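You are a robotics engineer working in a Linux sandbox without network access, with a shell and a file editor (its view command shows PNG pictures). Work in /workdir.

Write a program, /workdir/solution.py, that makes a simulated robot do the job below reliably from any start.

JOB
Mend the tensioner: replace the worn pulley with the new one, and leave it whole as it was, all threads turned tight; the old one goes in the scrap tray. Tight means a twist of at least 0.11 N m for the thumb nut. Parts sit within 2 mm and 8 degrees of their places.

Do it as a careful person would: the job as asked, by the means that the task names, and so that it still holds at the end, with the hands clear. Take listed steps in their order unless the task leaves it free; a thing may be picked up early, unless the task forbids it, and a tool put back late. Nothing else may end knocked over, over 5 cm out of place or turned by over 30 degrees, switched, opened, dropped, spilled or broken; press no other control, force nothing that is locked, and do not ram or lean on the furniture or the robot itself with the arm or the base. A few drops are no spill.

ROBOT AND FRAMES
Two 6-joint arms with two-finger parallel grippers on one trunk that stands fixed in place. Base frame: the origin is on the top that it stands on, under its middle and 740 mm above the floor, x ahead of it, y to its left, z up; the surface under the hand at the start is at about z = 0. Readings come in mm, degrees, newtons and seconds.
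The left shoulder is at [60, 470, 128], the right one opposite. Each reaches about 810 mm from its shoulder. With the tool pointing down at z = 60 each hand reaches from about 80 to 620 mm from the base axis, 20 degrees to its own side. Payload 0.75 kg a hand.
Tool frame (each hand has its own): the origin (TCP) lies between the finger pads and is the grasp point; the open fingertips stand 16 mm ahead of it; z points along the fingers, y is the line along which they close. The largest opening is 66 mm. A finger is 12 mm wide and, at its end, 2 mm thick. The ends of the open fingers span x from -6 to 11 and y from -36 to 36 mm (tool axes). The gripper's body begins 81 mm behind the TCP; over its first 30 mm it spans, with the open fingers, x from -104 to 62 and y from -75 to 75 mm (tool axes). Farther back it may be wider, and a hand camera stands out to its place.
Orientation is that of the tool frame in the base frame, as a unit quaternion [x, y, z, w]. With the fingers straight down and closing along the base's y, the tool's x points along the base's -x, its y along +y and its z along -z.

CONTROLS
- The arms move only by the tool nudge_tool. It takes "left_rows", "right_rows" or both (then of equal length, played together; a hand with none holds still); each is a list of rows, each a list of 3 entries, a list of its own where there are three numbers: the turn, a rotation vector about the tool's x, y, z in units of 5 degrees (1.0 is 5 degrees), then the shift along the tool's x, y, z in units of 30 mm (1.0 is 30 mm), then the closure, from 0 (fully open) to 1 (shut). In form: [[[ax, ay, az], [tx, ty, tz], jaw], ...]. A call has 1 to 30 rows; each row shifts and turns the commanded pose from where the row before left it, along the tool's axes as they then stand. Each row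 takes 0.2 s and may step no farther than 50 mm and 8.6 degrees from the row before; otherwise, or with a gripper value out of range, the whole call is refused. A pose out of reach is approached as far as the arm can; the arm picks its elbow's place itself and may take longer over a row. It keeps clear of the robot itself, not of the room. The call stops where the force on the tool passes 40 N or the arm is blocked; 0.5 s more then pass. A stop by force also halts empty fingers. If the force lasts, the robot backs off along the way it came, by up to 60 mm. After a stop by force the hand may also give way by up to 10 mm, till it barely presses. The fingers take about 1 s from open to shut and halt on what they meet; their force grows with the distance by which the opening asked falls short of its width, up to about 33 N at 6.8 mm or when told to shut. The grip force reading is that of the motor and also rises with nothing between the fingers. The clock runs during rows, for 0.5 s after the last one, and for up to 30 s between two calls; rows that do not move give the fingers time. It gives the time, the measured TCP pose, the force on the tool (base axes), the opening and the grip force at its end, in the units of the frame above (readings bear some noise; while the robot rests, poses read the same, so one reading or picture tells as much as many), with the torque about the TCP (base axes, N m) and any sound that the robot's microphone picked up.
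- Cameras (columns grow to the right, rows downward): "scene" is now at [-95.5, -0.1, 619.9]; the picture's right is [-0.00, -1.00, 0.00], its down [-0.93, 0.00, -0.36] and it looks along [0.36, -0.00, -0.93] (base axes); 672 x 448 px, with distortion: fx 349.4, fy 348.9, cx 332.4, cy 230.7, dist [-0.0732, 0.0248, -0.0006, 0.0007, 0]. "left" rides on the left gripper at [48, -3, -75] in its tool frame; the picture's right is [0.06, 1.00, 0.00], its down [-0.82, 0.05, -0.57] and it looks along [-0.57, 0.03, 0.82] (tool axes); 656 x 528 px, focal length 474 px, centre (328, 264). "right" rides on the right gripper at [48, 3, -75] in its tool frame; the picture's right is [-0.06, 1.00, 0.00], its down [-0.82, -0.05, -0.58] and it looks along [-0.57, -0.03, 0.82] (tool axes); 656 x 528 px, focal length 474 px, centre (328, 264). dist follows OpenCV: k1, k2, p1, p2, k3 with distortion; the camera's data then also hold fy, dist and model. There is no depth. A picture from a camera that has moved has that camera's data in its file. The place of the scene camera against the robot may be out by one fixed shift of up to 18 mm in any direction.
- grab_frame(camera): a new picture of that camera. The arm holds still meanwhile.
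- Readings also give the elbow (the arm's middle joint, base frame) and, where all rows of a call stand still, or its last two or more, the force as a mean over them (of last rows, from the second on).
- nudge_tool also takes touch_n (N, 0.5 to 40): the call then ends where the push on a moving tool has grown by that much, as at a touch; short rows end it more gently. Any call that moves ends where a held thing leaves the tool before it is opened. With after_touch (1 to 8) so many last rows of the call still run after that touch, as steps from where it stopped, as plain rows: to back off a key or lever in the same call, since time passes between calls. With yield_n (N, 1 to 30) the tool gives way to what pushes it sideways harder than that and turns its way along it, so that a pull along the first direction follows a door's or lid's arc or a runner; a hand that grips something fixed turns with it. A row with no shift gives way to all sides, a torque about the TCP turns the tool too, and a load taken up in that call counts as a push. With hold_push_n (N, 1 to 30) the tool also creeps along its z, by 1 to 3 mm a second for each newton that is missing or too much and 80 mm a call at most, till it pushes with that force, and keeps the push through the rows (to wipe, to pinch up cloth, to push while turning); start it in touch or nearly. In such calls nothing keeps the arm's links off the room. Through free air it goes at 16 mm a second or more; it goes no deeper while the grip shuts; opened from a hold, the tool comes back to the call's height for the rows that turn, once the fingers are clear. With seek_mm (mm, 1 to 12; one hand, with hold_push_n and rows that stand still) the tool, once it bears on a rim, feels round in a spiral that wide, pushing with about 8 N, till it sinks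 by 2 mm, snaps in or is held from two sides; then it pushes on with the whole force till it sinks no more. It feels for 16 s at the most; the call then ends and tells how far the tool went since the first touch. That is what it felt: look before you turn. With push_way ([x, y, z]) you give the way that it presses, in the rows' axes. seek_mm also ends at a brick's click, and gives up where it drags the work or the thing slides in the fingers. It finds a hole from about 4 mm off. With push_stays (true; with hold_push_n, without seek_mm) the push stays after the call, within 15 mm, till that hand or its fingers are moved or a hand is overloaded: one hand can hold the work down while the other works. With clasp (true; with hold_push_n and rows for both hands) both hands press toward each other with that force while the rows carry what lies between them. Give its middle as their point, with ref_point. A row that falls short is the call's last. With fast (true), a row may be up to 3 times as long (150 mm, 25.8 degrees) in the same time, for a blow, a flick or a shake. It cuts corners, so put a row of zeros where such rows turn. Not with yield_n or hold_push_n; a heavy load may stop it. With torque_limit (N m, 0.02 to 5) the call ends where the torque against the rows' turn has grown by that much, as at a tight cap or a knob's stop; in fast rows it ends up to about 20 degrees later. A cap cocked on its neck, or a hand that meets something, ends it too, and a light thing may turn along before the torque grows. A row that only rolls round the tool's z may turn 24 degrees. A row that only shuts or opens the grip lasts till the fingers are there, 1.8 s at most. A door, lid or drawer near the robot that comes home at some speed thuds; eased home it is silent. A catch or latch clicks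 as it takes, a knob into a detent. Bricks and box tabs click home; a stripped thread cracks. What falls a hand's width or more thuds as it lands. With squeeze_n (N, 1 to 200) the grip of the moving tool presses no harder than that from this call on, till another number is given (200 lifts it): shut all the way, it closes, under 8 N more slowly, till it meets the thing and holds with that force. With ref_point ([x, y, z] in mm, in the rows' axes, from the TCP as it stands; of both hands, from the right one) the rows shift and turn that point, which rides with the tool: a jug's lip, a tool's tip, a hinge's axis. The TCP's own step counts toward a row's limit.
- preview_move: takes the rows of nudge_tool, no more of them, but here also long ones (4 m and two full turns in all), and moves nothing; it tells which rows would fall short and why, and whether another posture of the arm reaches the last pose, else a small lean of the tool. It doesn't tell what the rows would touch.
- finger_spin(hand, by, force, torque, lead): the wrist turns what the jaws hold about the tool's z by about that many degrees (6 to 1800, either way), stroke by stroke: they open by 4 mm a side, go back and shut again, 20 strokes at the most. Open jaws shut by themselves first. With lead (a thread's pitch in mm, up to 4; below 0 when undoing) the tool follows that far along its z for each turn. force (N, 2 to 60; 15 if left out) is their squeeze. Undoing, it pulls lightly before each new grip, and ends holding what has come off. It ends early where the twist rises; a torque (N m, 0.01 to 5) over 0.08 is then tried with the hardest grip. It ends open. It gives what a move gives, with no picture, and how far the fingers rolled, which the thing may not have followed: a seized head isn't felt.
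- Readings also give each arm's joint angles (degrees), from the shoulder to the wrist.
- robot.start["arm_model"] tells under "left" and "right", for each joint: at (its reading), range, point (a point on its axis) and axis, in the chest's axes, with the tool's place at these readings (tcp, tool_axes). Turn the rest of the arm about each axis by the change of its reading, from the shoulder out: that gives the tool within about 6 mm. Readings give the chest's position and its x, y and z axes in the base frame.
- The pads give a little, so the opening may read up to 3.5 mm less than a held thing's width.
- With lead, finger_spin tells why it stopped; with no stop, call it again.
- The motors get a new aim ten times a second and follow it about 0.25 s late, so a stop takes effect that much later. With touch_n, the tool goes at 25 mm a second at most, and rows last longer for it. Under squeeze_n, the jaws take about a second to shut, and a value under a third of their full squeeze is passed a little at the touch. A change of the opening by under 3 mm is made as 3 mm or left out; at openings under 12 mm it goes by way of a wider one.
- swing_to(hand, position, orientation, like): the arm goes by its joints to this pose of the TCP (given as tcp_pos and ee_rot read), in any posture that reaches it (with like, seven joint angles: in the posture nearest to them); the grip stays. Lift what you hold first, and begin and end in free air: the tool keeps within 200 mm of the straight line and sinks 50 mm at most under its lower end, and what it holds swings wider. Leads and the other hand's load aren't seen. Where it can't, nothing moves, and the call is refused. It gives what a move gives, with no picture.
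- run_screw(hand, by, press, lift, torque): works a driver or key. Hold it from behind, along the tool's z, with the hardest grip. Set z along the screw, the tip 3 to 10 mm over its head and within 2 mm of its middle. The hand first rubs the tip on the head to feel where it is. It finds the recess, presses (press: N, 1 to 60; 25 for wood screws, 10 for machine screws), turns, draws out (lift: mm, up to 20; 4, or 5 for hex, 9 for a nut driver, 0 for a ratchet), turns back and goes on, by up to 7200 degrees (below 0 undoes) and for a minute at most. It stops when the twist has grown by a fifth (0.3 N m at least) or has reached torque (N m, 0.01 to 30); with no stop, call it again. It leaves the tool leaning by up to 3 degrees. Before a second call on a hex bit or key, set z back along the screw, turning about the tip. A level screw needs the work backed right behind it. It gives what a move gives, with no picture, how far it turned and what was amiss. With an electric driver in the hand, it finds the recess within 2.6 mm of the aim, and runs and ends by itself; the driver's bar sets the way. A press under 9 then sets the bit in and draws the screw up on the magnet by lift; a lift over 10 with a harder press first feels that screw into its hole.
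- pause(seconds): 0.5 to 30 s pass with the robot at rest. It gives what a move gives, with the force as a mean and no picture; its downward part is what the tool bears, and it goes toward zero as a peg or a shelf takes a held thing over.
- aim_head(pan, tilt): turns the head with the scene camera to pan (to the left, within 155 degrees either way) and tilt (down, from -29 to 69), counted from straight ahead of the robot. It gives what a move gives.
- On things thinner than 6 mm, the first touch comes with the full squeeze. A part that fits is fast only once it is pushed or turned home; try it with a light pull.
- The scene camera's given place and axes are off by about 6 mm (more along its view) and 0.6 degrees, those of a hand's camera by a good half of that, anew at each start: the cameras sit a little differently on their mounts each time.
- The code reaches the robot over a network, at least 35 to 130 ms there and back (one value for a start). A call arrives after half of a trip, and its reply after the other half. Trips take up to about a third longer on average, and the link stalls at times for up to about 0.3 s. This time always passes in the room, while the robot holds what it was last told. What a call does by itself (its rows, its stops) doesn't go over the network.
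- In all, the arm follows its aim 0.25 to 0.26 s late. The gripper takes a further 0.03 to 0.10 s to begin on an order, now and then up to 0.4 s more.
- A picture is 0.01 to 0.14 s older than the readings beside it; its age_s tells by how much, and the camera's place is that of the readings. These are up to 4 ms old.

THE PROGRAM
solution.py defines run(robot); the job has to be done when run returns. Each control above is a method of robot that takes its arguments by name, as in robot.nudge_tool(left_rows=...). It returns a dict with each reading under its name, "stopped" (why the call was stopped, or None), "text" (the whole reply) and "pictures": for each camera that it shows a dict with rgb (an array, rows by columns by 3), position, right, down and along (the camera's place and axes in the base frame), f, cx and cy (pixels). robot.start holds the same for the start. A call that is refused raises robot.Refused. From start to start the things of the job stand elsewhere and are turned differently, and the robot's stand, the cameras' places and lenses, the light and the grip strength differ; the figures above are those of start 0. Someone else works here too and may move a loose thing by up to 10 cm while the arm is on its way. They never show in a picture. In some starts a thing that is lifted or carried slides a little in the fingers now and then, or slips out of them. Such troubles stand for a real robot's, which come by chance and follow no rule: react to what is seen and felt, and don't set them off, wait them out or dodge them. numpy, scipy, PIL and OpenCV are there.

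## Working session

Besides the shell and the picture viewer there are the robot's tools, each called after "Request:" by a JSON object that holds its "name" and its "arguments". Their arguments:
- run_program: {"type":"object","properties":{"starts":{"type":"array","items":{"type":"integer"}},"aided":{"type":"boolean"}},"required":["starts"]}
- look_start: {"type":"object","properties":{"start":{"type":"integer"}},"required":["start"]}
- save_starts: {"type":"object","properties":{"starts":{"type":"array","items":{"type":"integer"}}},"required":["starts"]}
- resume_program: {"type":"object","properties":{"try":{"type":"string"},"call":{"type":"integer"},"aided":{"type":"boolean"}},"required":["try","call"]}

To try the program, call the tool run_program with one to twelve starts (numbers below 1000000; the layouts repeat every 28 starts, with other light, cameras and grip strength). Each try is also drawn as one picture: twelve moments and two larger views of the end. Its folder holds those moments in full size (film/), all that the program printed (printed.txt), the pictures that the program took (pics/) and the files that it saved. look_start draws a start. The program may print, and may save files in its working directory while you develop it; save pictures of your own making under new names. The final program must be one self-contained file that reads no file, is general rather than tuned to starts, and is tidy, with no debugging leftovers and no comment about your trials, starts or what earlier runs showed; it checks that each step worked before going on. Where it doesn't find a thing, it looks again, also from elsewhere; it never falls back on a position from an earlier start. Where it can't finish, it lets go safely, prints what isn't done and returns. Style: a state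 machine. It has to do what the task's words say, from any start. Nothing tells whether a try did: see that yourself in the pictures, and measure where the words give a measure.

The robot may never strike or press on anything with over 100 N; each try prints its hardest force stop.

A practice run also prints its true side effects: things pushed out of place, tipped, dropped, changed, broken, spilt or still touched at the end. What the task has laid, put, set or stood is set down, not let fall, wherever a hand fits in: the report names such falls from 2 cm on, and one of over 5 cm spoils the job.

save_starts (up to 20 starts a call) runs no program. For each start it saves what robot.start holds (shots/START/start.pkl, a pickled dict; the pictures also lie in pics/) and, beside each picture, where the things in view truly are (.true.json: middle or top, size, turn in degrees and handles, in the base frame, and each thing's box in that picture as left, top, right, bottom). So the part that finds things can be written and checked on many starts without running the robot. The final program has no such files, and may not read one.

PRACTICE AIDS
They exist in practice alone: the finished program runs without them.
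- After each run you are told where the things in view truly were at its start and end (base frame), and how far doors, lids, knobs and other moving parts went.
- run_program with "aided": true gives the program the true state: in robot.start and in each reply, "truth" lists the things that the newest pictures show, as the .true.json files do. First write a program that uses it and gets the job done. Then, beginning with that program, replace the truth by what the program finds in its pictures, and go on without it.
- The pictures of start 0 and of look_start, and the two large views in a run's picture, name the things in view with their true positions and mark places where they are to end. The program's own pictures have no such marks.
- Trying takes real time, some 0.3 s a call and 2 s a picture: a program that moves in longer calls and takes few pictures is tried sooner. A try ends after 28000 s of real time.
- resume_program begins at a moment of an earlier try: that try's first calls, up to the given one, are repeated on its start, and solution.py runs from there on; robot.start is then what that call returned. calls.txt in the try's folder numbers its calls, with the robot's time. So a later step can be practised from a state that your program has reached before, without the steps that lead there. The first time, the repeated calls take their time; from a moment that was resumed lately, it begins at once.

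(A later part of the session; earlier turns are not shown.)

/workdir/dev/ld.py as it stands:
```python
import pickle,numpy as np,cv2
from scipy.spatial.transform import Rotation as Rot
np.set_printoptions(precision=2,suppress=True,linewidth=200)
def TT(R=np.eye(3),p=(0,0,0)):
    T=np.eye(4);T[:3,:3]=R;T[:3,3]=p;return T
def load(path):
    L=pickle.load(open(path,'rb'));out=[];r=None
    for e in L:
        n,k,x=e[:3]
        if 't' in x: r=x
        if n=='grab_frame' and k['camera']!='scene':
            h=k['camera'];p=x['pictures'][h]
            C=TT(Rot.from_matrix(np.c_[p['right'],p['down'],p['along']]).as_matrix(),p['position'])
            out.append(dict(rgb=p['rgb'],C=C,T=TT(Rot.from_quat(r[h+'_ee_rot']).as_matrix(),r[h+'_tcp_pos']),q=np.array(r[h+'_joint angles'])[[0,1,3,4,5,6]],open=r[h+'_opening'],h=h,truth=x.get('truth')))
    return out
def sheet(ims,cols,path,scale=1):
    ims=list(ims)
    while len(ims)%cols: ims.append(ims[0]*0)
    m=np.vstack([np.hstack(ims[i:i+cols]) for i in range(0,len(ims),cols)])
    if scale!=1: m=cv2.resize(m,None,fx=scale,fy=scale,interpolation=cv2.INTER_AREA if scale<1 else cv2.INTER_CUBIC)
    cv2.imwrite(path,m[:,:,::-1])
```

```bash
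cd /workdir/dev
cat > fing2.py <<'E'
from ld import *
import glob
from scipy.optimize import least_squares
def rv2m(v): return cv2.Rodrigues(np.asarray(v,float))[0]
NOM={'left':TT(rv2m([-0.49,-0.4611,1.4597]),[48.3,-3.9,-90.5]),'right':TT(rv2m([-0.4687,-0.4977,1.5747]),[47.4,2.8,-90.1])}
def fingers(g,op):
    P=[];Q=[]
    for s in (-1,1):
        xa,xb,xc,yc,t,xd,yd,y0=g[:8] 
        pts=np.array([[xd,yd,-32],[xa,y0+t,0],[xa,y0,0],[xb,y0,0],[xc,yc,-50]]);pts[:,1]=s*(pts[:,1]+op/2)
        for i,n in ((0,24),(1,2),(2,10),(3,24)):
            f=np.linspace(*((.35,.65) if i==1 else (.12,.88) if i==2 else (.04,1)),n)[:,None];d=pts[i+1]-pts[i]
            P.append(pts[i]+f*d);Q.append(np.tile(-s*d/np.linalg.norm(d),(n,1)))
    return np.vstack(P),np.vstack(Q)
def pr(K,P):
    X=(P-K[:3,3])@K[:3,:3];return X[...,:2]/X[...,2:]*473.8+[327.5,263.5]
def un(K,P,D):
    u=pr(K,P);d=pr(K,P+D*.1)-u;d/=np.linalg.norm(d,axis=-1,keepdims=True);return u,np.stack([d[...,1],-d[...,0]],-1)
def samp(I,m): return cv2.remap(I,m[...,0].astype(np.float32),m[...,1].astype(np.float32),cv2.INTER_LINEAR,borderMode=cv2.BORDER_REPLICATE)
def meas(I,u,n,R):
    s=np.arange(-R,R+.01,.25);p=samp(I,u[:,None]+s[None,:,None]*n[:,None]);g=p[:,4:]-p[:,:-4];k=g.argmax(1)
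    ok=(g.max(1)>10)&(k>0)&(k<g.shape[1]-1)&(u[:,0]>6)&(u[:,0]<649)&(u[:,1]<520)
    return u+n*s[2:-2][k][:,None],ok
sets=[]
for f in sorted(glob.glob('../runs/006*/log.pkl')):
    V=load(f);sets+=[V[:3],V[3:6]]
for S in sets:
    for v in S: v['g']=cv2.GaussianBlur(v['rgb'].astype(np.float32).mean(2),(0,0),.7)
# initial shape from run 004
V=load('../runs/004_start0/log.pkl')
K0=NOM['left'].copy();K0[:3,3]+=[-1.5,-.7,1.5]
def tri(obs):
    f=lambda p:np.concatenate([pr(K0,np.array([p[0],s*(p[1]+o/2),p[2]]))-u for s,o,u in obs]);return least_squares(f,[0,0,0.]).x
print(tri([(-1,66.1,(176,166)),(1,66.1,(495,185)),(-1,19.9,(289,172)),(1,19.9,(386,178))]),tri([(-1,66.1,(181.5,210)),(1,66.1,(484,227)),(-1,19.9,(289,215)),(1,19.9,(380,221))]))
def ln(obs,z):
    def f(p):
        o=[]
        for s,op,a,b in obs:
            a=np.array(a,float);d=b-a;d/=np.linalg.norm(d);e=pr(K0,np.array([p[0],s*(p[1]+op/2),z]))-a;o.append(e[0]*d[1]-e[1]*d[0])
        return o
    return least_squares(f,[0,0.]).x
c=ln([(-1,66.1,(181,210),(59,527)),(1,66.1,(484,228),(586,527)),(-1,19.9,(289,215),(233,527)),(1,19.9,(380,221),(428,527))],-50)
d=ln([(-1,66.1,(166,166),(0,210)),(1,66.1,(501,185),(655,239)),(-1,19.9,(283,172),(46,279)),(1,19.9,(393,179),(655,312))],-32)
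g=np.array([5.5,-5,c[0],c[1],1.5,d[0],d[1],0]);print(g)
X=[]
for S in sets:
    K=NOM[S[0]['h']];r=np.arange(-8,8.1,1);G=np.stack(np.meshgrid(r,r,r),-1).reshape(-1,3);sc=0
    for v in S:
        I=cv2.GaussianBlur(np.log(v['g']+10),(0,0),2);P,D=fingers(g,v['open']);u,n=un(K,P[None]-G[:,None],D[None])
        sc=sc+np.tanh((samp(I,u+3*n)-samp(I,u-3*n))*1.5).mean(1)
    X.append(np.r_[G[sc.argmax()],0,0,0])
X=np.array(X)
def KK(S,x): K=NOM[S[0]['h']];return TT(rv2m(np.radians(x[3:]))@K[:3,:3],K[:3,3]+x[:3])
for R in (8,4,2,2):
    M=[[ (lambda u,n:(n,)+meas(v['g'],u,n,R))(*un(KK(S,x),*fingers(g,v['open']))) for v in S] for S,x in zip(sets,X)]
    def f(p):
        o=[]
        for S,x,m in zip(sets,p[8:].reshape(-1,6),M):
            for v,(n,u,ok) in zip(S,m): o.append((((pr(KK(S,x),fingers(p,v['open'])[0])-u)*n).sum(1))[ok])
            o.append(x/[2,2,2,.3,.3,.3]*.3)
        return np.concatenate(o)
    s=least_squares(f,np.r_[g,X.ravel()],loss='soft_l1',f_scale=.5,max_nfev=12);g=s.x[:8];X=s.x[8:].reshape(-1,6);print(R,g,np.median(abs(s.fun)),len(s.fun))
print(X,X[::2].mean(0),X[1::2].mean(0),X.std(0))
S=sets[0];v=S[1];n,u,ok=M[0][1];print((((pr(KK(S,X[0]),fingers(g,v['open'])[0])-u)*n).sum(1))*ok)
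E
time python3 fing2.py
```

```text
[5.45 0.16 2.04] [-4.27 -0.02  1.11]
[  5.5   -5.   -19.21   3.27   1.5   13.62  11.99   0.  ]
8 [  6.69  -3.3  -21.3    4.92   1.55  13.16  15.64  -0.09] 0.22314850681280318 5671
4 [  8.13  -1.87 -20.04   5.02   1.55  14.37  16.17  -0.09] 0.22819881460599123 5731
2 [  8.13  -1.87 -20.06   5.02   1.53  14.35  16.19  -0.1 ] 0.2420131277903701 5727
2 [  8.1   -1.9  -20.07   5.02   1.53  14.34  16.15  -0.1 ] 0.24542119473655385 5728
[[-1.96 -1.75 -1.07 -0.03 -0.03 -0.03]
 [-0.17  1.01  3.47  0.02 -0.17  0.1 ]
 [-1.64 -0.78 -3.07 -0.3  -0.06 -0.22]
 [-2.21  2.88  0.08  0.39 -0.07  0.43]
 [-0.71 -1.16 -2.23 -0.2   0.16  0.14]
 [ 0.56  3.71 -1.24  0.27 -0.15  0.15]
 [ 1.24  1.81  3.06  0.17 -0.12 -0.25]
 [ 4.44  0.64 -3.8   0.54  0.12  0.34]
 [-1.91 -2.39  2.1   0.44 -0.19 -0.62]
 [ 3.13  1.84 -6.5   0.42  0.09  0.05]
 [ 3.82  2.8  -7.03 -0.01 -0.23  0.16]
 [ 2.29 -0.32 -0.79  0.21 -0.09  0.32]
 [ 2.88  2.57 -5.96  0.18 -0.29  0.1 ]
 [-0.11 -0.73  2.89  0.44 -0.18  0.13]
 [-7.62  3.49  4.9  -0.4   0.4  -0.44]
 [-3.98 -1.53  0.89  0.06  0.06  0.27]] [-0.74  0.57 -1.16 -0.02 -0.05 -0.15] [ 0.49  0.94 -0.62  0.29 -0.05  0.22] [3.05 1.96 3.58 0.27 0.17 0.28]
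[ 0.21  0.21 -0.04 -0.03 -0.03 -0.03 -0.03 -0.02 -0.27  0.48  0.23 -0.01  0.24 -0.01 -0.51 -0.26  0.25 -0.25 -0.    0.   -0.25  0.    0.01  0.26  0.   -0.25  0.49 -0.26 -0.26 -0.01 -0.01 -0.76 -0.5
 -0.5  -0.25 -0.25 -0.01 -0.26 -0.01 -0.01 -0.51 -0.01 -0.51 -0.25 -0.   -0.5  -0.25 -0.75 -0.    0.   -0.25 -0.5   0.   -0.5  -0.25  0.01 -0.24 -0.24 -0.24 -0.74  0.25  0.25  0.26  0.26  0.01  0.01
  0.51  0.01  0.51  0.01  0.27  0.52 -0.23  0.02  0.02  0.02  0.02  0.02  0.02  0.27  0.28  0.28  0.28  0.53 -0.22 -0.22  0.   -0.25 -0.25 -0.5  -0.25 -0.25 -0.25 -0.5   0.   -0.25 -0.02 -0.27 -0.26
 -0.51 -0.01 -0.26 -0.51 -0.01 -0.5  -0.    0.25 -0.5  -0.25 -0.24 -0.24 -0.24 -0.49  0.26  0.02 -0.48 -0.23  0.02 -0.72 -0.72]
real	0m24.972s
user	0m29.046s
sys	0m0.368s
```

```bash
cd /workdir/dev; cat > geo1.py <<'E'
from ld import *
from scipy.optimize import least_squares
def rv2m(v): return cv2.Rodrigues(np.asarray(v,float))[0]
def Rz(d): return rv2m([0,0,np.radians(d)])
def pr(K,P):
    X=(P-K[:3,3])@K[:3,:3];return X[...,:2]/X[...,2:]*473.8+[327.5,263.5]
def samp(I,m): return cv2.remap(I,m[...,0].astype(np.float32),m[...,1].astype(np.float32),cv2.INTER_CUBIC)
def ortho(rgb,C,z,x0,x1,y0,y1,s):
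    X,Y=np.meshgrid(np.arange(x0,x1,1/s),np.arange(y1,y0,-1/s));im=samp(rgb,pr(C,np.dstack([X,Y,X*0+z])))
    im=(255*(im/255)**.7).astype(np.uint8)
    for x in range(x0,x1,10):
        for y in range(y1,y0,-10): cv2.circle(im,((x-x0)*s,(y1-y)*s),2 if x%50 or y%50 else 4,(0,255,255),-1)
    return im
if __name__=='__main__':
    V=load('../runs/003_start0/log.pkl')
    v=V[1];C=np.linalg.inv(TT(Rz(-97),[174,110,0]))@v['C']
    z=lambda x,y:((x+.5)/3-.5+130,(y+.5)/3-.5)
    def f(p):
        K=TT(rv2m(p[:3]/57)@C[:3,:3],C[:3,3]+p[3:6]);hb=p[6]
        P=np.array([[34,0,70],[-34,0,70],[-85,-42,hb],[-85,-42,0]]);U=np.array([z(393,444),z(930,506),z(1307,100),z(1262,62)])
        o=list((pr(K,P)-U).ravel())
        for A,B,us in (([-85,42,hb],[85,42,hb],[z(1060,600),z(260,514)]),([-85,-42,hb],[85,-42,hb],[z(700,12)]),([85,-42,hb],[85,42,hb],[z(52,10),z(88,340)]),([-85,-42,hb],[-85,42,hb],[z(1118,545)]),([-34,-12,57],[34,-12,57],[z(430,307),z(920,372)]),([-34,12,57],[34,12,57],[z(480,487),z(830,528)])):
            a,b=pr(K,np.array([A,B],float));d=(b-a)/np.linalg.norm(b-a)
            for u in us: e=u-a;o.append(e[0]*d[1]-e[1]*d[0])
        return np.r_[o,p[:6]*.01]
    s=least_squares(f,[0,0,0,0,0,0,20.]);print(s.x,s.fun);p=s.x;K=TT(rv2m(p[:3]/57)@C[:3,:3],C[:3,3]+p[3:6])
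    np.save('E0.npy',K@np.linalg.inv(v['C']))
    sheet([ortho(v['rgb'],K,h,-100,100,-50,50,5) for h in (p[6],46.5,57,70)],2,'/tmp/a.png')
E
python3 geo1.py
```

```text
[ 5.26  1.04 -2.81  5.59 -2.54 -4.96 20.06] [ 0.02 -0.24 -0.12  0.28  0.8  -0.35 -1.52 -0.58 -1.23  0.26  1.16 -0.76 -0.13  0.13 -0.8   0.1  -0.38 -0.28  0.05  0.01 -0.03  0.06 -0.03 -0.05]
```

View /tmp/a.png

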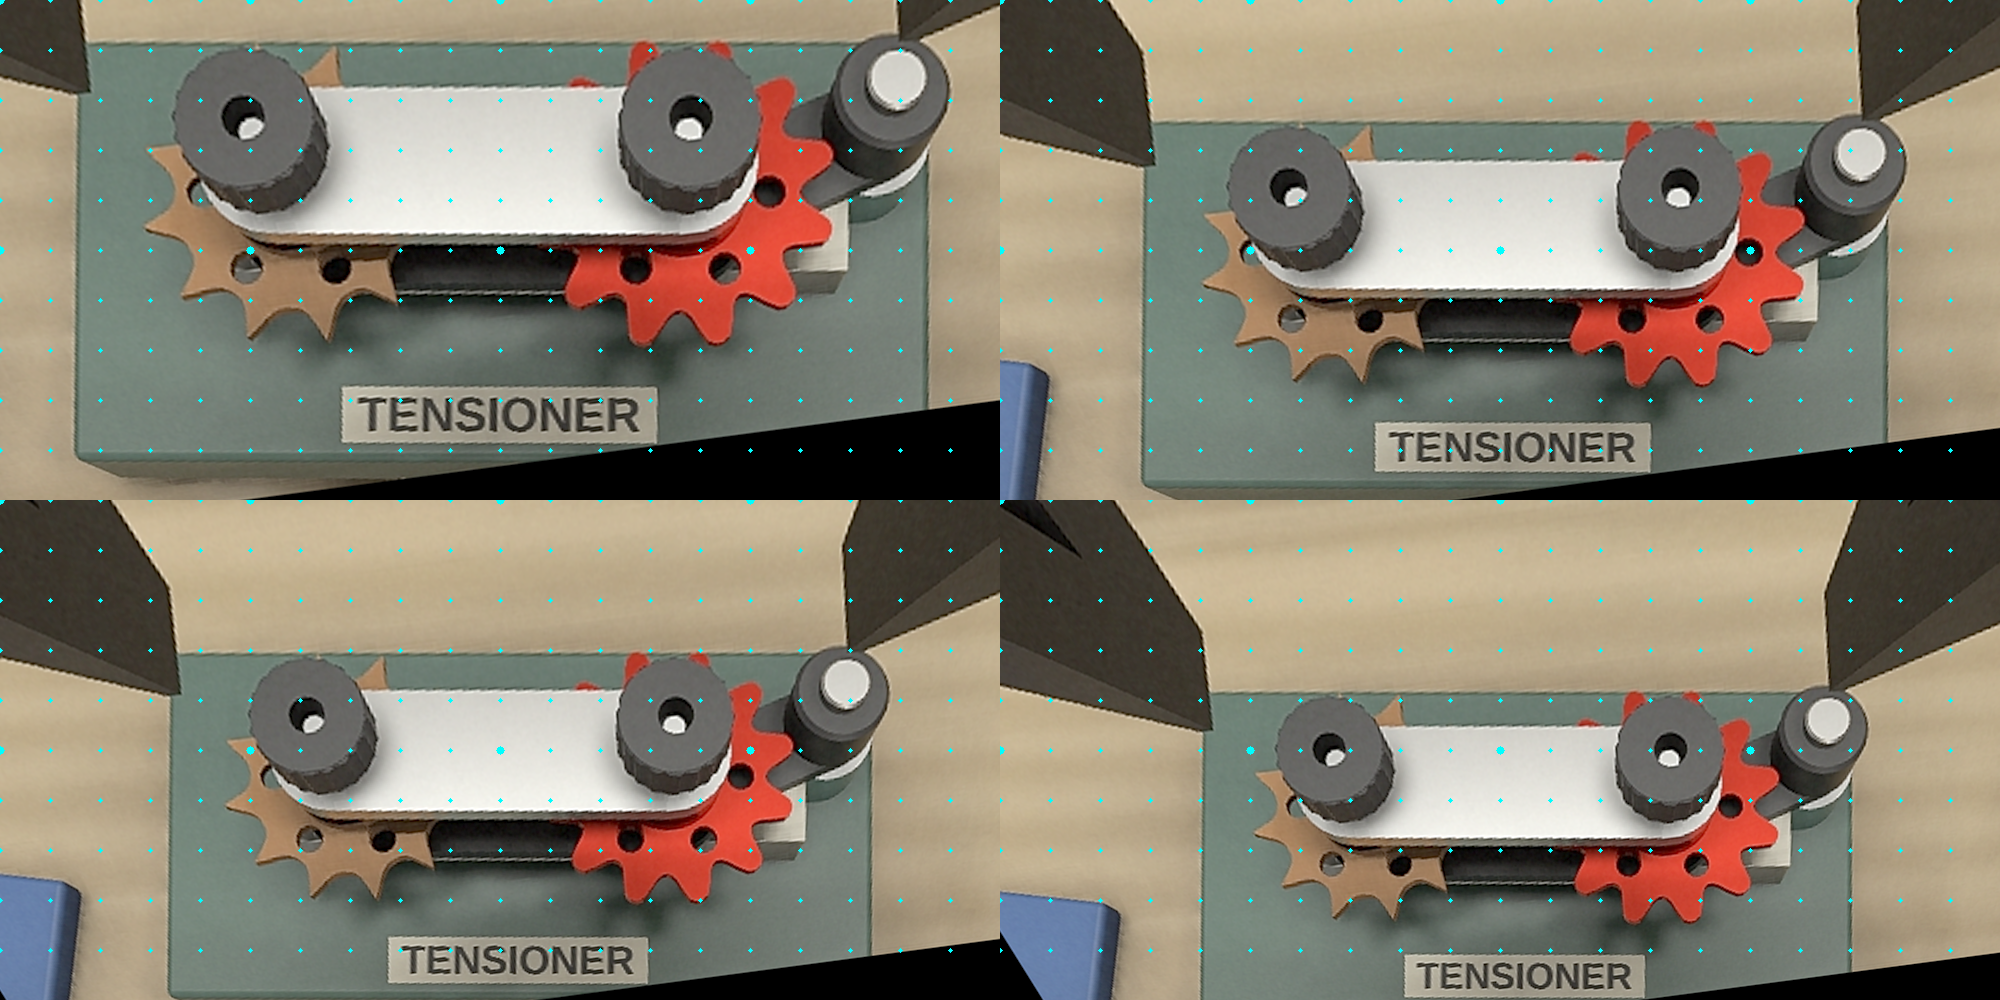

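```bash
cd /workdir/dev; mkdir -p src; cat > src/a_geom.py <<'E'
"""Mends the tensioner: swaps its worn pulley for the spare one.

The scene camera tells roughly where things stand.  Each hand camera then
fits edge models of the parts to its pictures, which gives the true pose of
the fingertips against the work; the arm's own readings only bridge the way
from one picture to the next.  Lengths are in mm, angles in degrees.
"""
import cv2
import numpy as np
from scipy.spatial.transform import Rotation


# ------------------------------------------------------------------ poses

def turn(vector):
    """Rotation matrix of a rotation vector given in degrees."""
    return cv2.Rodrigues(np.radians(np.asarray(vector, float)))[0]


def turn_of(matrix):
    return Rotation.from_matrix(matrix).as_rotvec(degrees=True)


def pose(rotation=np.eye(3), place=(0, 0, 0)):
    result = np.eye(4)
    result[:3, :3] = rotation
    result[:3, 3] = place
    return result


def shift(x=0.0, y=0.0, z=0.0):
    return pose(place=(x, y, z))


def upright(place, yaw):
    return pose(turn([0, 0, yaw]), place)


def downward(place, yaw):
    """Hand pose with the fingers down and the camera looking toward yaw."""
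    return pose(turn([0, 0, yaw]) @ np.diag([-1.0, 1.0, -1.0]), place)


def inverse(frame):
    return pose(frame[:3, :3].T, -frame[:3, :3].T @ frame[:3, 3])


def apply(frame, points):
    return np.asarray(points, float) @ frame[:3, :3].T + frame[:3, 3]


def bearing(vector):
    return float(np.degrees(np.arctan2(vector[1], vector[0])))


def heading(yaw):
    return np.array([np.cos(np.radians(yaw)), np.sin(np.radians(yaw)), 0.0])


def wrap(angle, period=360.0):
    return (angle + period / 2) % period - period / 2


def length(vector):
    return float(np.linalg.norm(vector))


def nudged(frame, twist):
    """The frame shifted by twist[:3] and turned about its origin by twist[3:]."""
    return pose(turn(twist[3:]) @ frame[:3, :3], frame[:3, 3] + twist[:3])


def twist_between(start, end):
    return np.r_[end[:3, 3] - start[:3, 3], turn_of(end[:3, :3] @ start[:3, :3].T)]


E
cat > src/b_shapes.py <<'E'
# ------------------------------------------------------------ part models

STUD_X = 34.0
STUD_TOP = 66.0

# Weights on red, green and blue that are higher inside an edge than outside.
BRIGHT = np.array([1.0, 1.0, 1.0]) / 3
DARK = -BRIGHT
RED = np.array([0.7, -0.7, 0.0])
GREEN = np.array([-1.0, 0.5, 0.25])
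BLUE = np.array([-0.7, 0.0, 0.7])
BROWN = np.array([1.2, -1.2, 0.0])
BRASS = np.array([0.3, 0.6, -1.1])
ANY = np.zeros(3)

ALWAYS, FAR, NEAR = 0, -1, 1    # an edge counts always, or by the side its wall is on


def ring(radius, x=0.0, y=0.0, count=None):
    angle = np.linspace(0, 2 * np.pi, count or int(12 + 4 * np.mean(radius)), endpoint=False)
    return np.c_[x + radius * np.cos(angle), y + radius * np.sin(angle)]


def disc(radius, x=0.0, y=0.0):
    return lambda p: np.hypot(p[..., 0] - x, p[..., 1] - y) - radius


def slab(half_x, half_y, x=0.0, y=0.0):
    return lambda p: np.maximum(abs(p[..., 0] - x) - half_x, abs(p[..., 1] - y) - half_y)


def stadium(half_x, radius):
    return lambda p: np.hypot(np.maximum(abs(p[..., 0]) - half_x, 0), p[..., 1]) - radius


class Shape:
    """A part as the cameras see it: edge samples, and prisms that hide what is behind.

    The origin is the middle of its underside.
    """

    def __init__(self, width, height, reach=None):
        self.width, self.height = width, height
        self.reach = reach or width / 2
        self.points, self.tangents, self.weights = (np.zeros((0, 3)) for _ in range(3))
        self.sides = np.zeros(0)
        self.prisms = []

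    def edge(self, points, tangents, z, weights, side=ALWAYS):
        count = len(points)
        tangents = tangents / np.linalg.norm(tangents, axis=1, keepdims=True)
        self.points = np.r_[self.points, np.c_[points, np.full(count, z)]]
        self.tangents = np.r_[self.tangents, np.c_[tangents, np.zeros(count)]]
        self.weights = np.r_[self.weights, np.tile(weights, (count, 1))]
        self.sides = np.r_[self.sides, np.full(count, side)]
        return self

    def loop(self, outline, *rest):
        """A closed outline with the material on its left."""
        return self.edge(outline, np.roll(outline, -1, 0) - np.roll(outline, 1, 0), *rest)

    def hole(self, outline, *rest):
        return self.loop(outline[::-1], *rest)

    def box(self, half_x, half_y, y, spacing, *rest, corner=2.0):
        corners = np.array([[-1, -1], [1, -1], [1, 1], [-1, 1]]) * [half_x, half_y] + [0, y]
        for start, end in zip(corners, np.roll(corners, -1, 0)):
            span = length(end - start)
            along = np.linspace(corner, span - corner, int(span / spacing) + 2)[:, None] / span
            self.edge(start + along * (end - start), np.tile(end - start, (len(along), 1)), *rest)
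        return self

    def prism(self, distance, bottom, top):
        self.prisms.append((distance, bottom, top))
        return self


G = dict(bx=84.8, by=41.8, bz=19.6, lx=31.5, ly=5.6, lc=-33.0, lz=20.1, px=72.0, py=14.0, pz=56.0, pr=5.0, pz2=53., pr2=10.,
         dz=5.5, hr=16.0, hq=2.7, wz=5.5, nr=10.7, nz=12.7, nh=3.1, nr2=10.5, sr=12.0, br=9.3, bo=3.4, Bx=54.8, Bz=9.6,
         r0=27., r1=26.6, r2=25.2, r3=23.5, r4=22., r5=21.2, r6=21., w0=27., w1=24.5, w2=23., w3=22., w4=21.4, w5=21.1, w6=21.)


def pulley_shape(flank, colour):
    """Twelve teeth; flank holds the radii from a tooth's tip to the next root."""
    def radius(angle):
        return np.interp(abs(wrap(angle - 15, 30)), np.linspace(0, 15, len(flank)), flank)

    def distance(p):
        return np.hypot(p[..., 0], p[..., 1]) - radius(np.degrees(np.arctan2(p[..., 1], p[..., 0])))

    shape = Shape(52, 8, 27).prism(distance, 2.5, 5.5).prism(disc(12), 0, 8)
    shape.loop(ring(radius(np.arange(144) * 2.5), count=144), G['dz'], colour)
    for x, y in ring(G['hr'], count=6):
        shape.hole(ring(G['hq'], x, y, 12), G['dz'], colour)
    return shape.hole(ring(G['br']), 8, colour).hole(ring(G['bo']), 8, BRIGHT)


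def tensioner_shape():
    shape = Shape(84, 20, 95).prism(disc(10.5, 72, 14), 20, 54).prism(slab(58, 11, 5), 20, 38)
    shape.box(G['bx'], G['by'], 0, 2.5, G['bz'], GREEN, FAR)
    shape.box(G['lx'], G['ly'], G['lc'], 1.5, G['lz'], BRIGHT, corner=1.0)
    shape.loop(ring(G['pr2'], G['px'], G['py']), G['pz2'], DARK, FAR)
    return shape.loop(ring(G['pr'], G['px'], G['py']), G['pz'], BRIGHT)


def plate_shape():
    end = ring(G['sr'], count=48)[np.arange(-12, 13)] + [STUD_X, 0]
    side = np.c_[np.linspace(STUD_X, -STUD_X, 36)[1:-1], np.full(34, G['sr'])]
    shape = Shape(24, 4, 46).prism(stadium(STUD_X, 12), 0, 4)
    shape.loop(np.r_[end, side, -end, -side], 4, ANY)
    for x in (-STUD_X, STUD_X):
        shape.hole(ring(3.5, x), 4, ANY)
    return shape


def nut_shape():
    shape = Shape(21.5, 13).prism(disc(10.7), 0, 13)
    shape.loop(ring(G['nr']), G['nz'], DARK, FAR).loop(ring(G['nr2']), 13, BRIGHT, NEAR)
    return shape.hole(ring(G['nh']), 13, BRIGHT)


def board_shape():
    return Shape(110, 10, 78).box(G['Bx'], G['Bx'], 0, 2.5, G['Bz'], BLUE, FAR)


class Body:
    def __init__(self, name, shape, frame=None):
        self.name, self.shape, self.frame = name, shape, frame


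E
cat > src/c_view.py <<'E'
# ------------------------------------------------------------ hand camera

def sample(image, spots):
    flat = spots.reshape(len(spots), -1, 2).astype(np.float32)
    values = cv2.remap(image, flat, None, cv2.INTER_LINEAR, borderMode=cv2.BORDER_REPLICATE)
    return values.reshape(spots.shape[:-1] + image.shape[2:])


def finger_outline(opening, side):
    """Corners of a finger's outline, in the frame of the fingertips' middle."""
    corners = np.array([[14.34, 16.15, -32], [8.1, 1.43, 0], [8.1, -0.1, 0],
                        [-1.9, -0.1, 0], [-20.07, 5.02, -50]])
    corners[:, 1] = side * (corners[:, 1] + opening / 2)
    return corners


def finger_shape(opening):
    points, tangents = [], []
    for side in (-1, 1):
        corners = finger_outline(opening, side)
        for index, along in ((0, np.linspace(0.25, 0.97, 24)), (1, np.linspace(0.35, 0.65, 2)),
                             (2, np.linspace(0.12, 0.88, 10)), (3, np.linspace(0.04, 1, 24))):
            step = corners[index + 1] - corners[index]
            points += [corners[index] + part * step for part in along]
            tangents += [-side * step / length(step)] * len(along)
    shape = Shape(opening, 0)
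    shape.points, shape.tangents = np.array(points), -np.array(tangents)
    shape.weights, shape.sides = np.tile(DARK, (len(points), 1)), np.zeros(len(points))
    return shape


class View:
    """One picture of a hand camera, with the hand pose that it is held to be taken from."""

    def __init__(self, picture, hand_pose, mount, opening=None):
        self.rgb = picture["rgb"].astype(np.float32)
        self.focal = picture["f"]
        self.centre = np.array([picture["cx"], picture["cy"]]) - 0.5
        self.frame, self.mount = hand_pose, mount
        self.sharp = cv2.GaussianBlur(self.rgb, (0, 0), 0.7)
        self.free = np.zeros(self.rgb.shape[:2], np.float32)
        self.free[4:-4, 4:-4] = 1
        if opening is not None:
            self.mask_fingers(opening)

    def mask_fingers(self, opening):
        for side in (-1, 1):
            corners = finger_outline(opening, side)
            corners[0] += 0.3 * (corners[1] - corners[0])
            corners[4] += 0.3 * (corners[4] - corners[3])
            corners = np.r_[corners, corners[[4, 0]] + [0, side * 150, 0]]
            outline = [self.project(apply(self.frame, corners)).round().astype(np.int32)]
            cv2.fillPoly(self.free, outline, 0)
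            cv2.polylines(self.free, outline, True, 0, 7)

    @property
    def camera(self):
        return self.frame @ self.mount

    def project(self, points):
        local = apply(inverse(self.camera), points)
        return local[..., :2] / np.maximum(local[..., 2:], 1.0) * self.focal + self.centre

    def spots_and_normals(self, points, tangents):
        spots = self.project(points)
        along = self.project(points + 0.05 * tangents) - spots
        along /= np.linalg.norm(along, axis=-1, keepdims=True) + 1e-9
        return spots, np.stack([-along[..., 1], along[..., 0]], -1)

    def hidden(self, points, bodies, own=None):
        result = np.zeros(len(points), bool)
        for body in bodies:
            into = inverse(body.frame)
            local, eye = apply(into, points), apply(into, self.camera[:3, 3])
            margin = -0.4 if body is own else 0.7
            for distance, bottom, top in body.shape.prisms:
                levels = np.linspace(bottom, top, 2 + int((top - bottom) / 5))[:, None]
                part = (levels - local[:, 2]) / (eye[2] - local[:, 2] + 1e-9)
                crossing = local + part[..., None] * (eye - local)
                result |= ((part > 0.004) & (part < 1) & (distance(crossing) < margin)).any(0)
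        return result

    def facing(self, body, others):
        """Indices of the edge samples that no part hides."""
        shape = body.shape
        toward = apply(inverse(body.frame), self.camera[:3, 3]) - shape.points
        wall = toward[:, 0] * shape.tangents[:, 1] - toward[:, 1] * shape.tangents[:, 0]
        bodies = [body] + [other for other in others if other is not body]
        hidden = self.hidden(apply(body.frame, shape.points), bodies, body)
        return np.flatnonzero((shape.sides * wall >= 0) & ~hidden)

    def find_edges(self, body, others, span):
        """Looks for each edge sample along its normal, up to span pixels to each side."""
        shape, index = body.shape, self.facing(body, others)
        spots, normals = self.spots_and_normals(apply(body.frame, shape.points[index]),
                                                shape.tangents[index] @ body.frame[:3, :3].T)
        seen = sample(self.free, spots) > 0.99 if len(index) else np.zeros(0, bool)
        index, spots, normals = index[seen], spots[seen], normals[seen]
        if not len(index):
            return index, spots, normals, np.zeros(0)
        steps = np.arange(-span - 1.5, span + 1.6, 0.5)
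        line = spots[:, None] + steps[:, None] * normals[:, None]
        across = normals[:, None, ::-1] * [1, -1]
        profile = sum(sample(self.sharp, line + k * across) for k in (-1.2, 0, 1.2)) / 3
        drop = profile[:, :-4] - profile[:, 4:]
        weights = shape.weights[index]
        strength = np.where(weights.any(1)[:, None], np.einsum("nkc,nc->nk", drop, weights),
                            np.linalg.norm(drop, axis=2) / np.sqrt(3))
        before, here, after = strength[:, :-2], strength[:, 1:-1], strength[:, 2:]
        steps = steps[3:-3]
        peaks = np.where((here >= before) & (here > after) & (here > 3), here, 0)
        best = (np.arange(len(index)), (peaks * np.exp(-(steps / span) ** 2)).argmax(1))
        bend = np.minimum(before[best] - 2 * here[best] + after[best], -1e-6)
        offset = steps[best[1]] + 0.5 * np.clip((before[best] - after[best]) / (2 * bend), -1, 1)
        trust = peaks[best] ** 2 / (peaks[best] ** 2 + 8.0 ** 2)
        return index, spots + offset[:, None] * normals, normals, trust

    def support(self, body, others=()):
        """Share of the body's visible edge samples that the picture bears out, and their count."""
        index, spots, normals, trust = self.find_edges(body, others, 3)
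        if not len(index):
            return 0.0, 0
        miss = ((self.project(apply(body.frame, body.shape.points[index])) - spots) * normals).sum(1)
        return float(np.mean((abs(miss) < 1.3) & (trust > 0.2))), len(index)

    def fit(self, bodies, loose, others=(), spans=(7, 4, 2.5)):
        """Moves what is loose until the bodies' edges lie on those of the picture.

        loose maps bodies, or this view for the hand, to the spread of their present
        pose (three shifts, three turns).  Returns the spread that is left for each.
        """
        movers = list(loose)
        starts = [mover.frame for mover in movers]
        prior = 1 / np.maximum(np.concatenate([loose[mover] for mover in movers]), 1e-3) ** 2
        twists = np.zeros(len(prior))
        for span in spans:
            found = [self.find_edges(body, [*bodies, *others], span) for body in bodies]
            for scale in (span / 2, span / 3, span / 4):
                normal, pull = np.diag(prior), prior * twists
                for body, (index, spots, normals, trust) in zip(bodies, found):
                    points = apply(body.frame, body.shape.points[index])
                    miss = ((self.project(points) - spots) * normals).sum(1)
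                    slope = self.slope(points, normals)
                    rows = np.zeros((len(index), len(prior)))
                    for k, mover in enumerate(movers):
                        if mover is body or mover is self:
                            lever = np.radians(np.cross(points - mover.frame[:3, 3], slope))
                            rows[:, 6 * k:6 * k + 6] = np.c_[slope, lever] * (1 if mover is body else -1)
                    weight = trust / (1 + (miss / scale) ** 2) ** 2
                    normal = normal + rows.T @ (rows * weight[:, None])
                    pull = pull + rows.T @ (weight * miss)
                twists = twists - np.linalg.solve(normal, pull)
                for mover, start, twist in zip(movers, starts, twists.reshape(-1, 6)):
                    mover.frame = nudged(start, twist)
        return dict(zip(movers, np.sqrt(np.diag(np.linalg.inv(normal))).reshape(-1, 6)))

    def slope(self, points, normals):
        """Pixels along the normals for each mm that the points move."""
        local = apply(inverse(self.camera), points)
        depthwise = -(normals * local[:, :2]).sum(1) / local[:, 2]
        return np.c_[normals, depthwise] * (self.focal / local[:, 2:]) @ self.camera[:3, :3].T

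    def match(self, bodies, moves, blur, others=()):
        """How well the bodies' edges fit the picture after each of the rigid moves."""
        image = cv2.GaussianBlur(self.rgb, (0, 0), blur)
        moves, total, count = np.asarray(moves), 0.0, 0
        for body in bodies:
            shape, index = body.shape, self.facing(body, [*bodies, *others])
            index = index[::1 + len(index) // 130]
            if not len(index):
                continue
            frames = moves @ body.frame
            rotations = frames[:, :3, :3].transpose(0, 2, 1)
            spots, normals = self.spots_and_normals(shape.points[index] @ rotations + frames[:, None, :3, 3],
                                                    shape.tangents[index] @ rotations)
            inner, outer = spots - 1.3 * blur * normals, spots + 1.3 * blur * normals
            drop = sample(image, inner) - sample(image, outer)
            weights = shape.weights[index]
            strength = np.where(weights.any(1), (drop * weights).sum(-1), np.linalg.norm(drop, axis=-1) / 3)
            seen = sample(self.free, inner) * sample(self.free, outer)
            total = total + (np.tanh(strength / 20) * seen).sum(1)
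            count += len(index)
        return total / max(count, 1) + np.zeros(len(moves))

    def search(self, bodies, reach, yaws=(0,), lifts=(0,), step=2.5, others=()):
        """The rigid move of the bodies, within reach sideways, that fits the picture best."""
        middle = shift(*bodies[0].frame[:3, 3])
        offsets = np.arange(-round(reach / step), round(reach / step) + 1) * step
        slides = np.array([shift(x, y) for x in offsets for y in offsets if np.hypot(x, y) <= reach + step / 2])
        blur = max(1.0, 0.45 * step * self.focal / length(middle[:3, 3] - self.camera[:3, 3]))
        best = (-np.inf, None)
        for lift in lifts:
            for yaw in yaws:
                moves = slides @ (middle @ upright((0, 0, lift), yaw) @ inverse(middle))
                scores = self.match(bodies, moves, blur, others)
                if scores.max() > best[0]:
                    best = (scores.max(), moves[scores.argmax()])
        return best[1]


E
cat > vlib.py <<'E'
import glob,os
for f in sorted(glob.glob(os.path.dirname(os.path.abspath(__file__))+'/src/*.py')): exec(compile(open(f).read(),f,'exec'))
from ld import load,sheet
def pic(v): return dict(rgb=v['rgb'],f=473.8,cx=328.,cy=264.)
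NOM={'left':pose(turn(np.degrees([-0.49,-0.4611,1.4597])),[48.3,-3.9,-90.5]),'right':pose(turn(np.degrees([-0.4687,-0.4977,1.5747])),[47.4,2.8,-90.1])}
def draw(view,bodies,others=(),s=1,crop=None,txt=''):
    im=(255*(view.rgb/255)**.75).astype(np.uint8);im=cv2.resize(im,None,fx=s,fy=s,interpolation=cv2.INTER_CUBIC)
    for b in bodies:
        i,u,n,t=view.find_edges(b,[*bodies,*others],3);p=view.project(apply(b.frame,b.shape.points[i]))
        ok=(abs(((p-u)*n).sum(1))<1.3)&(t>.2)
        for x,o in zip(p,ok): cv2.circle(im,tuple(((x+.5)*s*16-8).round().astype(int).tolist()),20,(0,255,0) if o else (255,0,255),-1,cv2.LINE_AA,4)
    if crop: im=im[crop[2]*s:crop[3]*s,crop[0]*s:crop[1]*s].copy()
    return cv2.putText(im,txt,(5,im.shape[0]-8),0,.7,(255,255,0),2)
def calib(S):
    K=NOM[S[0]['h']];out=[]
    for v in S:
        w=View(pic(v),np.eye(4),K);b=Body('f',finger_shape(v['open']),np.eye(4))
        w.frame=inverse(w.search([b],10,lifts=np.arange(-9,10,1.5),step=1));w.fit([b],{w:[3,3,3,.3,.3,.3]});out.append(np.r_[twist_between(np.eye(4),w.frame),w.support(b)])
    out=np.array(out);return nudged(np.eye(4),np.median(out,0)[:6])@K,out
E
cat > geo2.py <<'E'
from vlib import *
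import pickle,time
def model(B):
    red=pulley_shape([G[f'r{i}'] for i in range(7)],RED);worn=pulley_shape([G[f'w{i}'] for i in range(7)],BROWN)
    if B[0]=='b': return [Body('board',board_shape(),B[1]),Body('new',red,B[1]@shift(0,0,17))]
    T=B[1]
    return [Body('t',tensioner_shape(),T),Body('good',red,T@shift(34,0,41)),Body('worn',worn,T@shift(-34,0,41)),Body('plate',plate_shape(),T@shift(0,0,53)),Body('na',nut_shape(),T@shift(-34,0,57)),Body('nb',nut_shape(),T@shift(34,0,57))]
if __name__=='__main__':
  D=[];ims=[]
  for f in sorted(glob.glob('../runs/006*/log.pkl'))+['../runs/004_start0/log.pkl']:
    V=load(f);T={t['name']:t for v in V for t in v['truth']}
    if '004' in f: K={'left':calib([V[38],V[40],V[42]])};use=[(v,'t') for v in V[12:30]]+[(v,'b') for v in V[30:38]]
    else: K={'left':calib(V[:3]),'right':calib(V[3:6])};use=list(zip(V[6:],'ttttbbtttt'))
    print(f,[(np.ptp(k[1],axis=0)[:6].round(1),k[1][:,6].min().round(2)) for k in K.values()])
    o=[]
    for v,kind in use:
        t=T['tensioner arm' if kind=='t' else 'spare part board'];B=(kind,upright([*t['centre'][:2],0],t['yaw']));bs=model(B)
        H=v['T']@shift(0,0,16);w=View(pic(v),H,K[v['h']][0],v['open']);t0=time.time()
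        w.frame=inverse(w.search(bs[:3],40,(-6,0,6),(-12,0,12),4))@H
        w.frame=inverse(w.search(bs,5,(-3,0,3),(-6,0,6),1.5))@w.frame
        w.fit(bs,{w:[10,10,10,4,4,4]},spans=(12,8,5,3,2.5));o.append(np.mean([w.support(b,bs)[0] for b in bs]))
        D.append((f,v,B,w.frame,w.mount));ims.append(draw(w,bs,crop=(0,656,0,400)))
    print(np.array(o),round(time.time()-t0,1))
  pickle.dump(D,open('D.pkl','wb'));sheet([ims[i] for i in (1,5,13,27,32,49)],3,'/tmp/a.png')
E
python3 geo2.py
```

```text
../runs/006_start10/log.pkl [(array([0.3, 0.1, 0.7, 0.1, 0. , 0.1]), np.float64(1.0)), (array([0.4, 0.1, 1.1, 0. , 0. , 0.1]), np.float64(0.95))]
[0.76 0.73 0.72 0.6  0.8  0.77 0.8  0.73 0.72 0.73] 0.4
../runs/006_start15/log.pkl [(array([0.1, 0. , 0.3, 0. , 0. , 0.1]), np.float64(1.0)), (array([0.3, 0.1, 0.7, 0. , 0. , 0.1]), np.float64(1.0))]
[0.78 0.73 0.75 0.78 0.8  0.79 0.82 0.78 0.69 0.78] 0.4
../runs/006_start2/log.pkl [(array([0.3, 0. , 0.6, 0.1, 0. , 0.2]), np.float64(1.0)), (array([0.2, 0.1, 0.6, 0. , 0. , 0.1]), np.float64(1.0))]
[0.77 0.73 0.67 0.78 0.88 0.82 0.83 0.77 0.71 0.62] 0.4
../runs/006_start22/log.pkl [(array([0.4, 0.1, 0.9, 0. , 0. , 0.1]), np.float64(1.0)), (array([0.4, 0.1, 1. , 0. , 0.1, 0.1]), np.float64(0.91))]
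[0.8  0.77 0.79 0.59 0.9  0.86 0.83 0.76 0.75 0.71] 0.4
../runs/006_start25/log.pkl [(array([0.1, 0. , 0.3, 0. , 0. , 0. ]), np.float64(1.0)), (array([0. , 0. , 0.2, 0. , 0.1, 0.1]), np.float64(1.0))]
[0.78 0.74 0.63 0.78 0.84 0.84 0.82 0.77 0.74 0.75] 0.4
../runs/006_start33/log.pkl [(array([0.2, 0. , 0.5, 0.1, 0. , 0.2]), np.float64(1.0)), (array([0.1, 0.1, 0.3, 0. , 0. , 0.1]), np.float64(1.0))]
[0.8  0.74 0.79 0.73 0.89 0.84 0.83 0.74 0.74 0.75] 0.4
../runs/006_start6/log.pkl [(array([0.6, 0. , 1.5, 0.1, 0. , 0.2]), np.float64(0.99)), (array([0.4, 0. , 0.9, 0. , 0.1, 0.1]), np.float64(0.97))]
[0.78 0.72 0.78 0.59 0.8  0.76 0.83 0.74 0.76 0.65] 0.4
../runs/006_start7/log.pkl [(array([0.1, 0. , 0.1, 0. , 0.1, 0. ]), np.float64(1.0)), (array([0.3, 0. , 0.7, 0. , 0. , 0.1]), np.float64(0.91))]
[0.77 0.74 0.73 0.74 0.87 0.83 0.82 0.74 0.78 0.64] 0.4
../runs/004_start0/log.pkl [(array([0.2, 0.1, 0.6, 0.1, 0.1, 0.1]), np.float64(0.98))]
[0.66 0.8  0.72 0.77 0.76 0.81 0.72 0.79 0.65 0.79 0.73 0.8  0.76 0.81 0.24 0.79 0.79 0.73 0.84 0.93 0.86 0.92 0.84 0.92 0.86 0.92] 0.2
```

View /tmp/a.png

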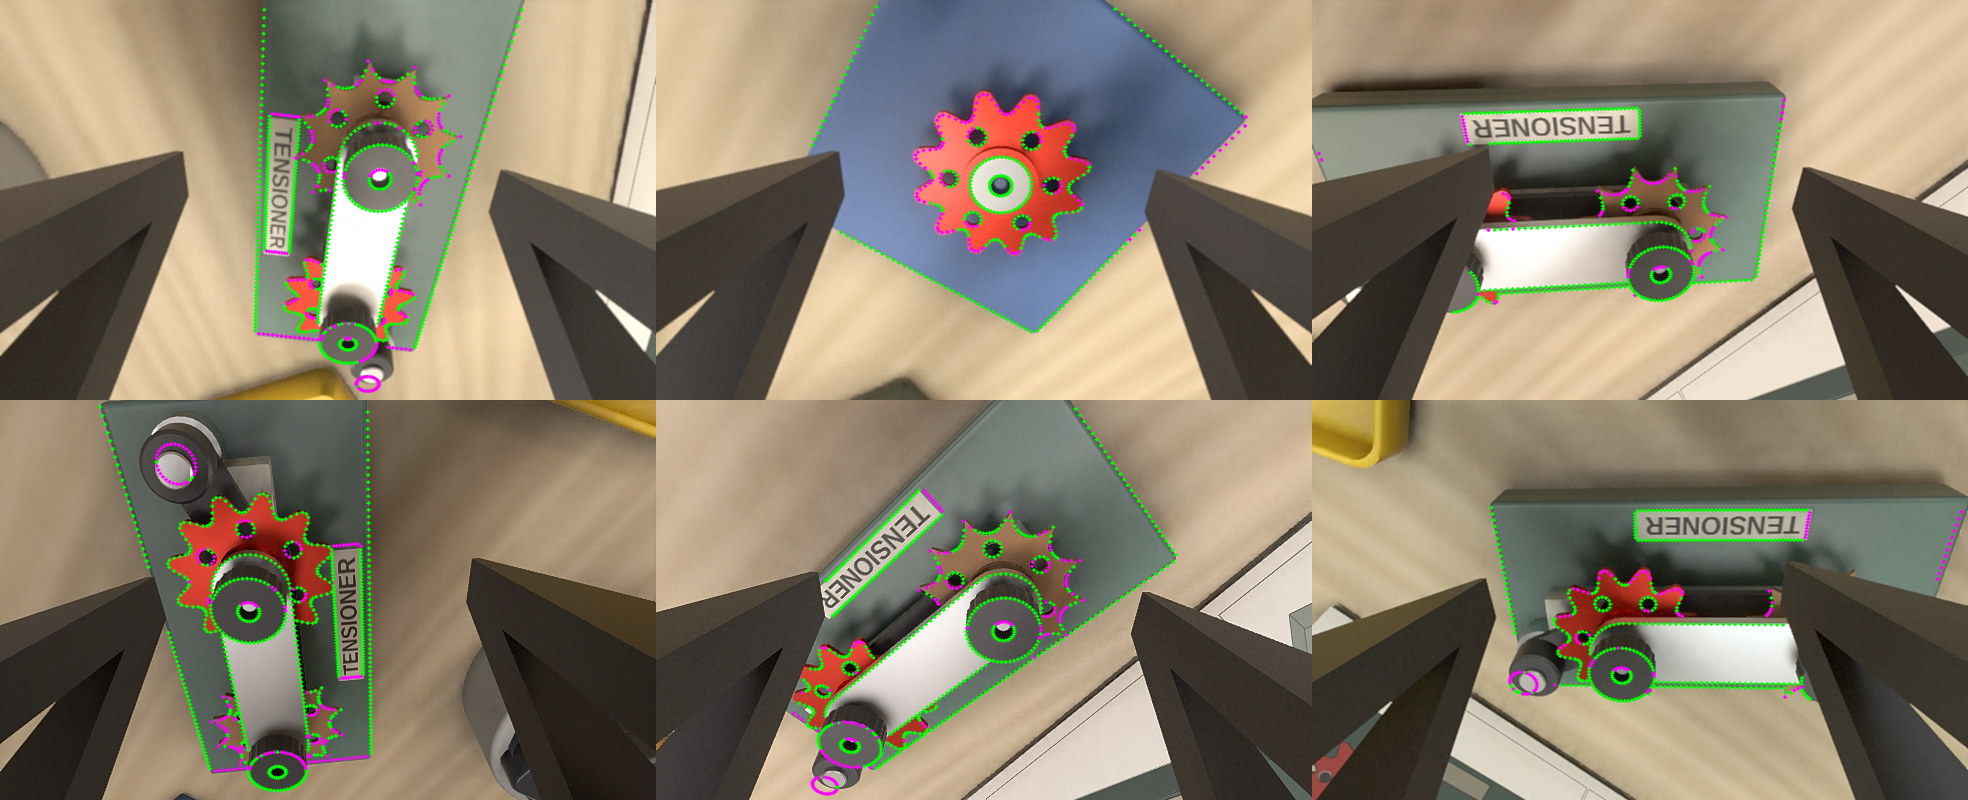

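```bash
cd /workdir/dev; cat > geo3.py <<'E'
from vlib import *
import vlib,pickle
from geo2 import model
D=pickle.load(open('D.pkl','rb'))
G.update(pz=52,pz2=49,py=13.5,px=72,Bz=11)
W=[View(pic(v),H,K,v['open']) for f,v,B,H,K in D]
keys=[k for k in G if k!='wz']
for it,span in enumerate((8,5,4,3,2.5,2.5)):
    base={k:model((k,np.eye(4))) for k in 'tb'};dP={k:[[] for b in base[k]] for k in 'tb'}
    for key in keys:
        for e in (1e-4,-1e-4):
            G[key]+=e;ms={k:model((k,np.eye(4))) for k in 'tb'};G[key]-=e
            if all(len(a.shape.points)==len(b.shape.points) for k in 'tb' for a,b in zip(ms[k],base[k])):break
        for k in 'tb':
            for i,(a,b) in enumerate(zip(ms[k],base[k])): dP[k][i].append((a.shape.points-b.shape.points)/e)
    dP={k:[np.array(x) for x in dP[k]] for k in dP}
    A=np.eye(len(keys))*3;g=np.zeros(len(keys));sup=[]
    for w,(f,v,B,H,K) in zip(W,D):
        bs=[Body(b.name,b.shape,B[1]@b.frame) for b in base[B[0]]];w.fit(bs,{w:[5,5,5,3,3,3]},spans=(3,));s=[w.support(b,bs)[0] for b in bs];sup.append((B[0],s))
        if np.mean(s)<.5:continue
        J=[];r=[];ww=[]
        for i,b in enumerate(bs):
            ix,u,n,t=w.find_edges(b,bs,span);P=apply(b.frame,b.shape.points[ix]);m=((w.project(P)-u)*n).sum(1);sl=w.slope(P,n)
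            J.append(np.c_[sl,np.cross(P-w.frame[:3,3],sl),np.einsum('knc,nc->nk',dP[B[0]][i][:,ix],sl@b.frame[:3,:3])]);r.append(m);ww.append(t/(1+(m/span*3)**2)**2)
        J=np.vstack(J);r=np.concatenate(r);ww=np.concatenate(ww);N=J.T@(J*ww[:,None]);p=J.T@(ww*r);X=N[6:,:6]@np.linalg.inv(N[:6,:6])
        A+=N[6:,6:]-X@N[:6,6:];g+=p[6:]-X@p[:6]
    d=-np.linalg.solve(A,g)
    for k,x in zip(keys,d): G[k]+=x
    print(span,[np.mean([s for k,s in sup if k==kk],0) for kk in 'tb'])
print({k:round(float(v),2) for k,v in G.items()})
pickle.dump([(f,v,B,w.frame,K) for w,(f,v,B,H,K),s in zip(W,D,sup) if np.mean(s[1])>.5],open('D2.pkl','wb'));pickle.dump(G,open('G.pkl','wb'))
E
python3 geo3.py
```

```text
8 [array([0.86, 0.73, 0.52, 0.97, 0.75, 0.71]), array([0.78, 0.69])]
5 [array([0.98, 0.97, 0.8 , 0.97, 0.77, 0.72]), array([0.98, 1.  ])]
4 [array([0.97, 0.97, 0.81, 0.97, 0.77, 0.73]), array([1., 1.])]
3 [array([0.99, 0.97, 0.81, 0.97, 0.77, 0.73]), array([1., 1.])]
2.5 [array([0.99, 0.97, 0.8 , 0.97, 0.77, 0.73]), array([1., 1.])]
2.5 [array([0.99, 0.97, 0.79, 0.97, 0.77, 0.72]), array([1., 1.])]
{'bx': 84.86, 'by': 41.8, 'bz': 20.68, 'lx': 31.1, 'ly': 5.57, 'lc': -33.01, 'lz': 22.23, 'px': 69.97, 'py': 16.04, 'pz': 52.0, 'pr': 4.52, 'pz2': 48.86, 'pr2': 9.93, 'dz': 4.71, 'hr': 15.5, 'hq': 2.55, 'wz': 5.5, 'nr': 10.74, 'nz': 12.78, 'nh': 3.26, 'nr2': 10.54, 'sr': 12.13, 'br': 9.08, 'bo': 3.2, 'Bx': 54.77, 'Bz': 7.81, 'r0': 27.33, 'r1': 27.06, 'r2': 26.01, 'r3': 24.04, 'r4': 22.17, 'r5': 21.25, 'r6': 20.98, 'w0': 26.32, 'w1': 25.31, 'w2': 23.18, 'w3': 21.73, 'w4': 21.03, 'w5': 20.72, 'w6': 20.63}
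```

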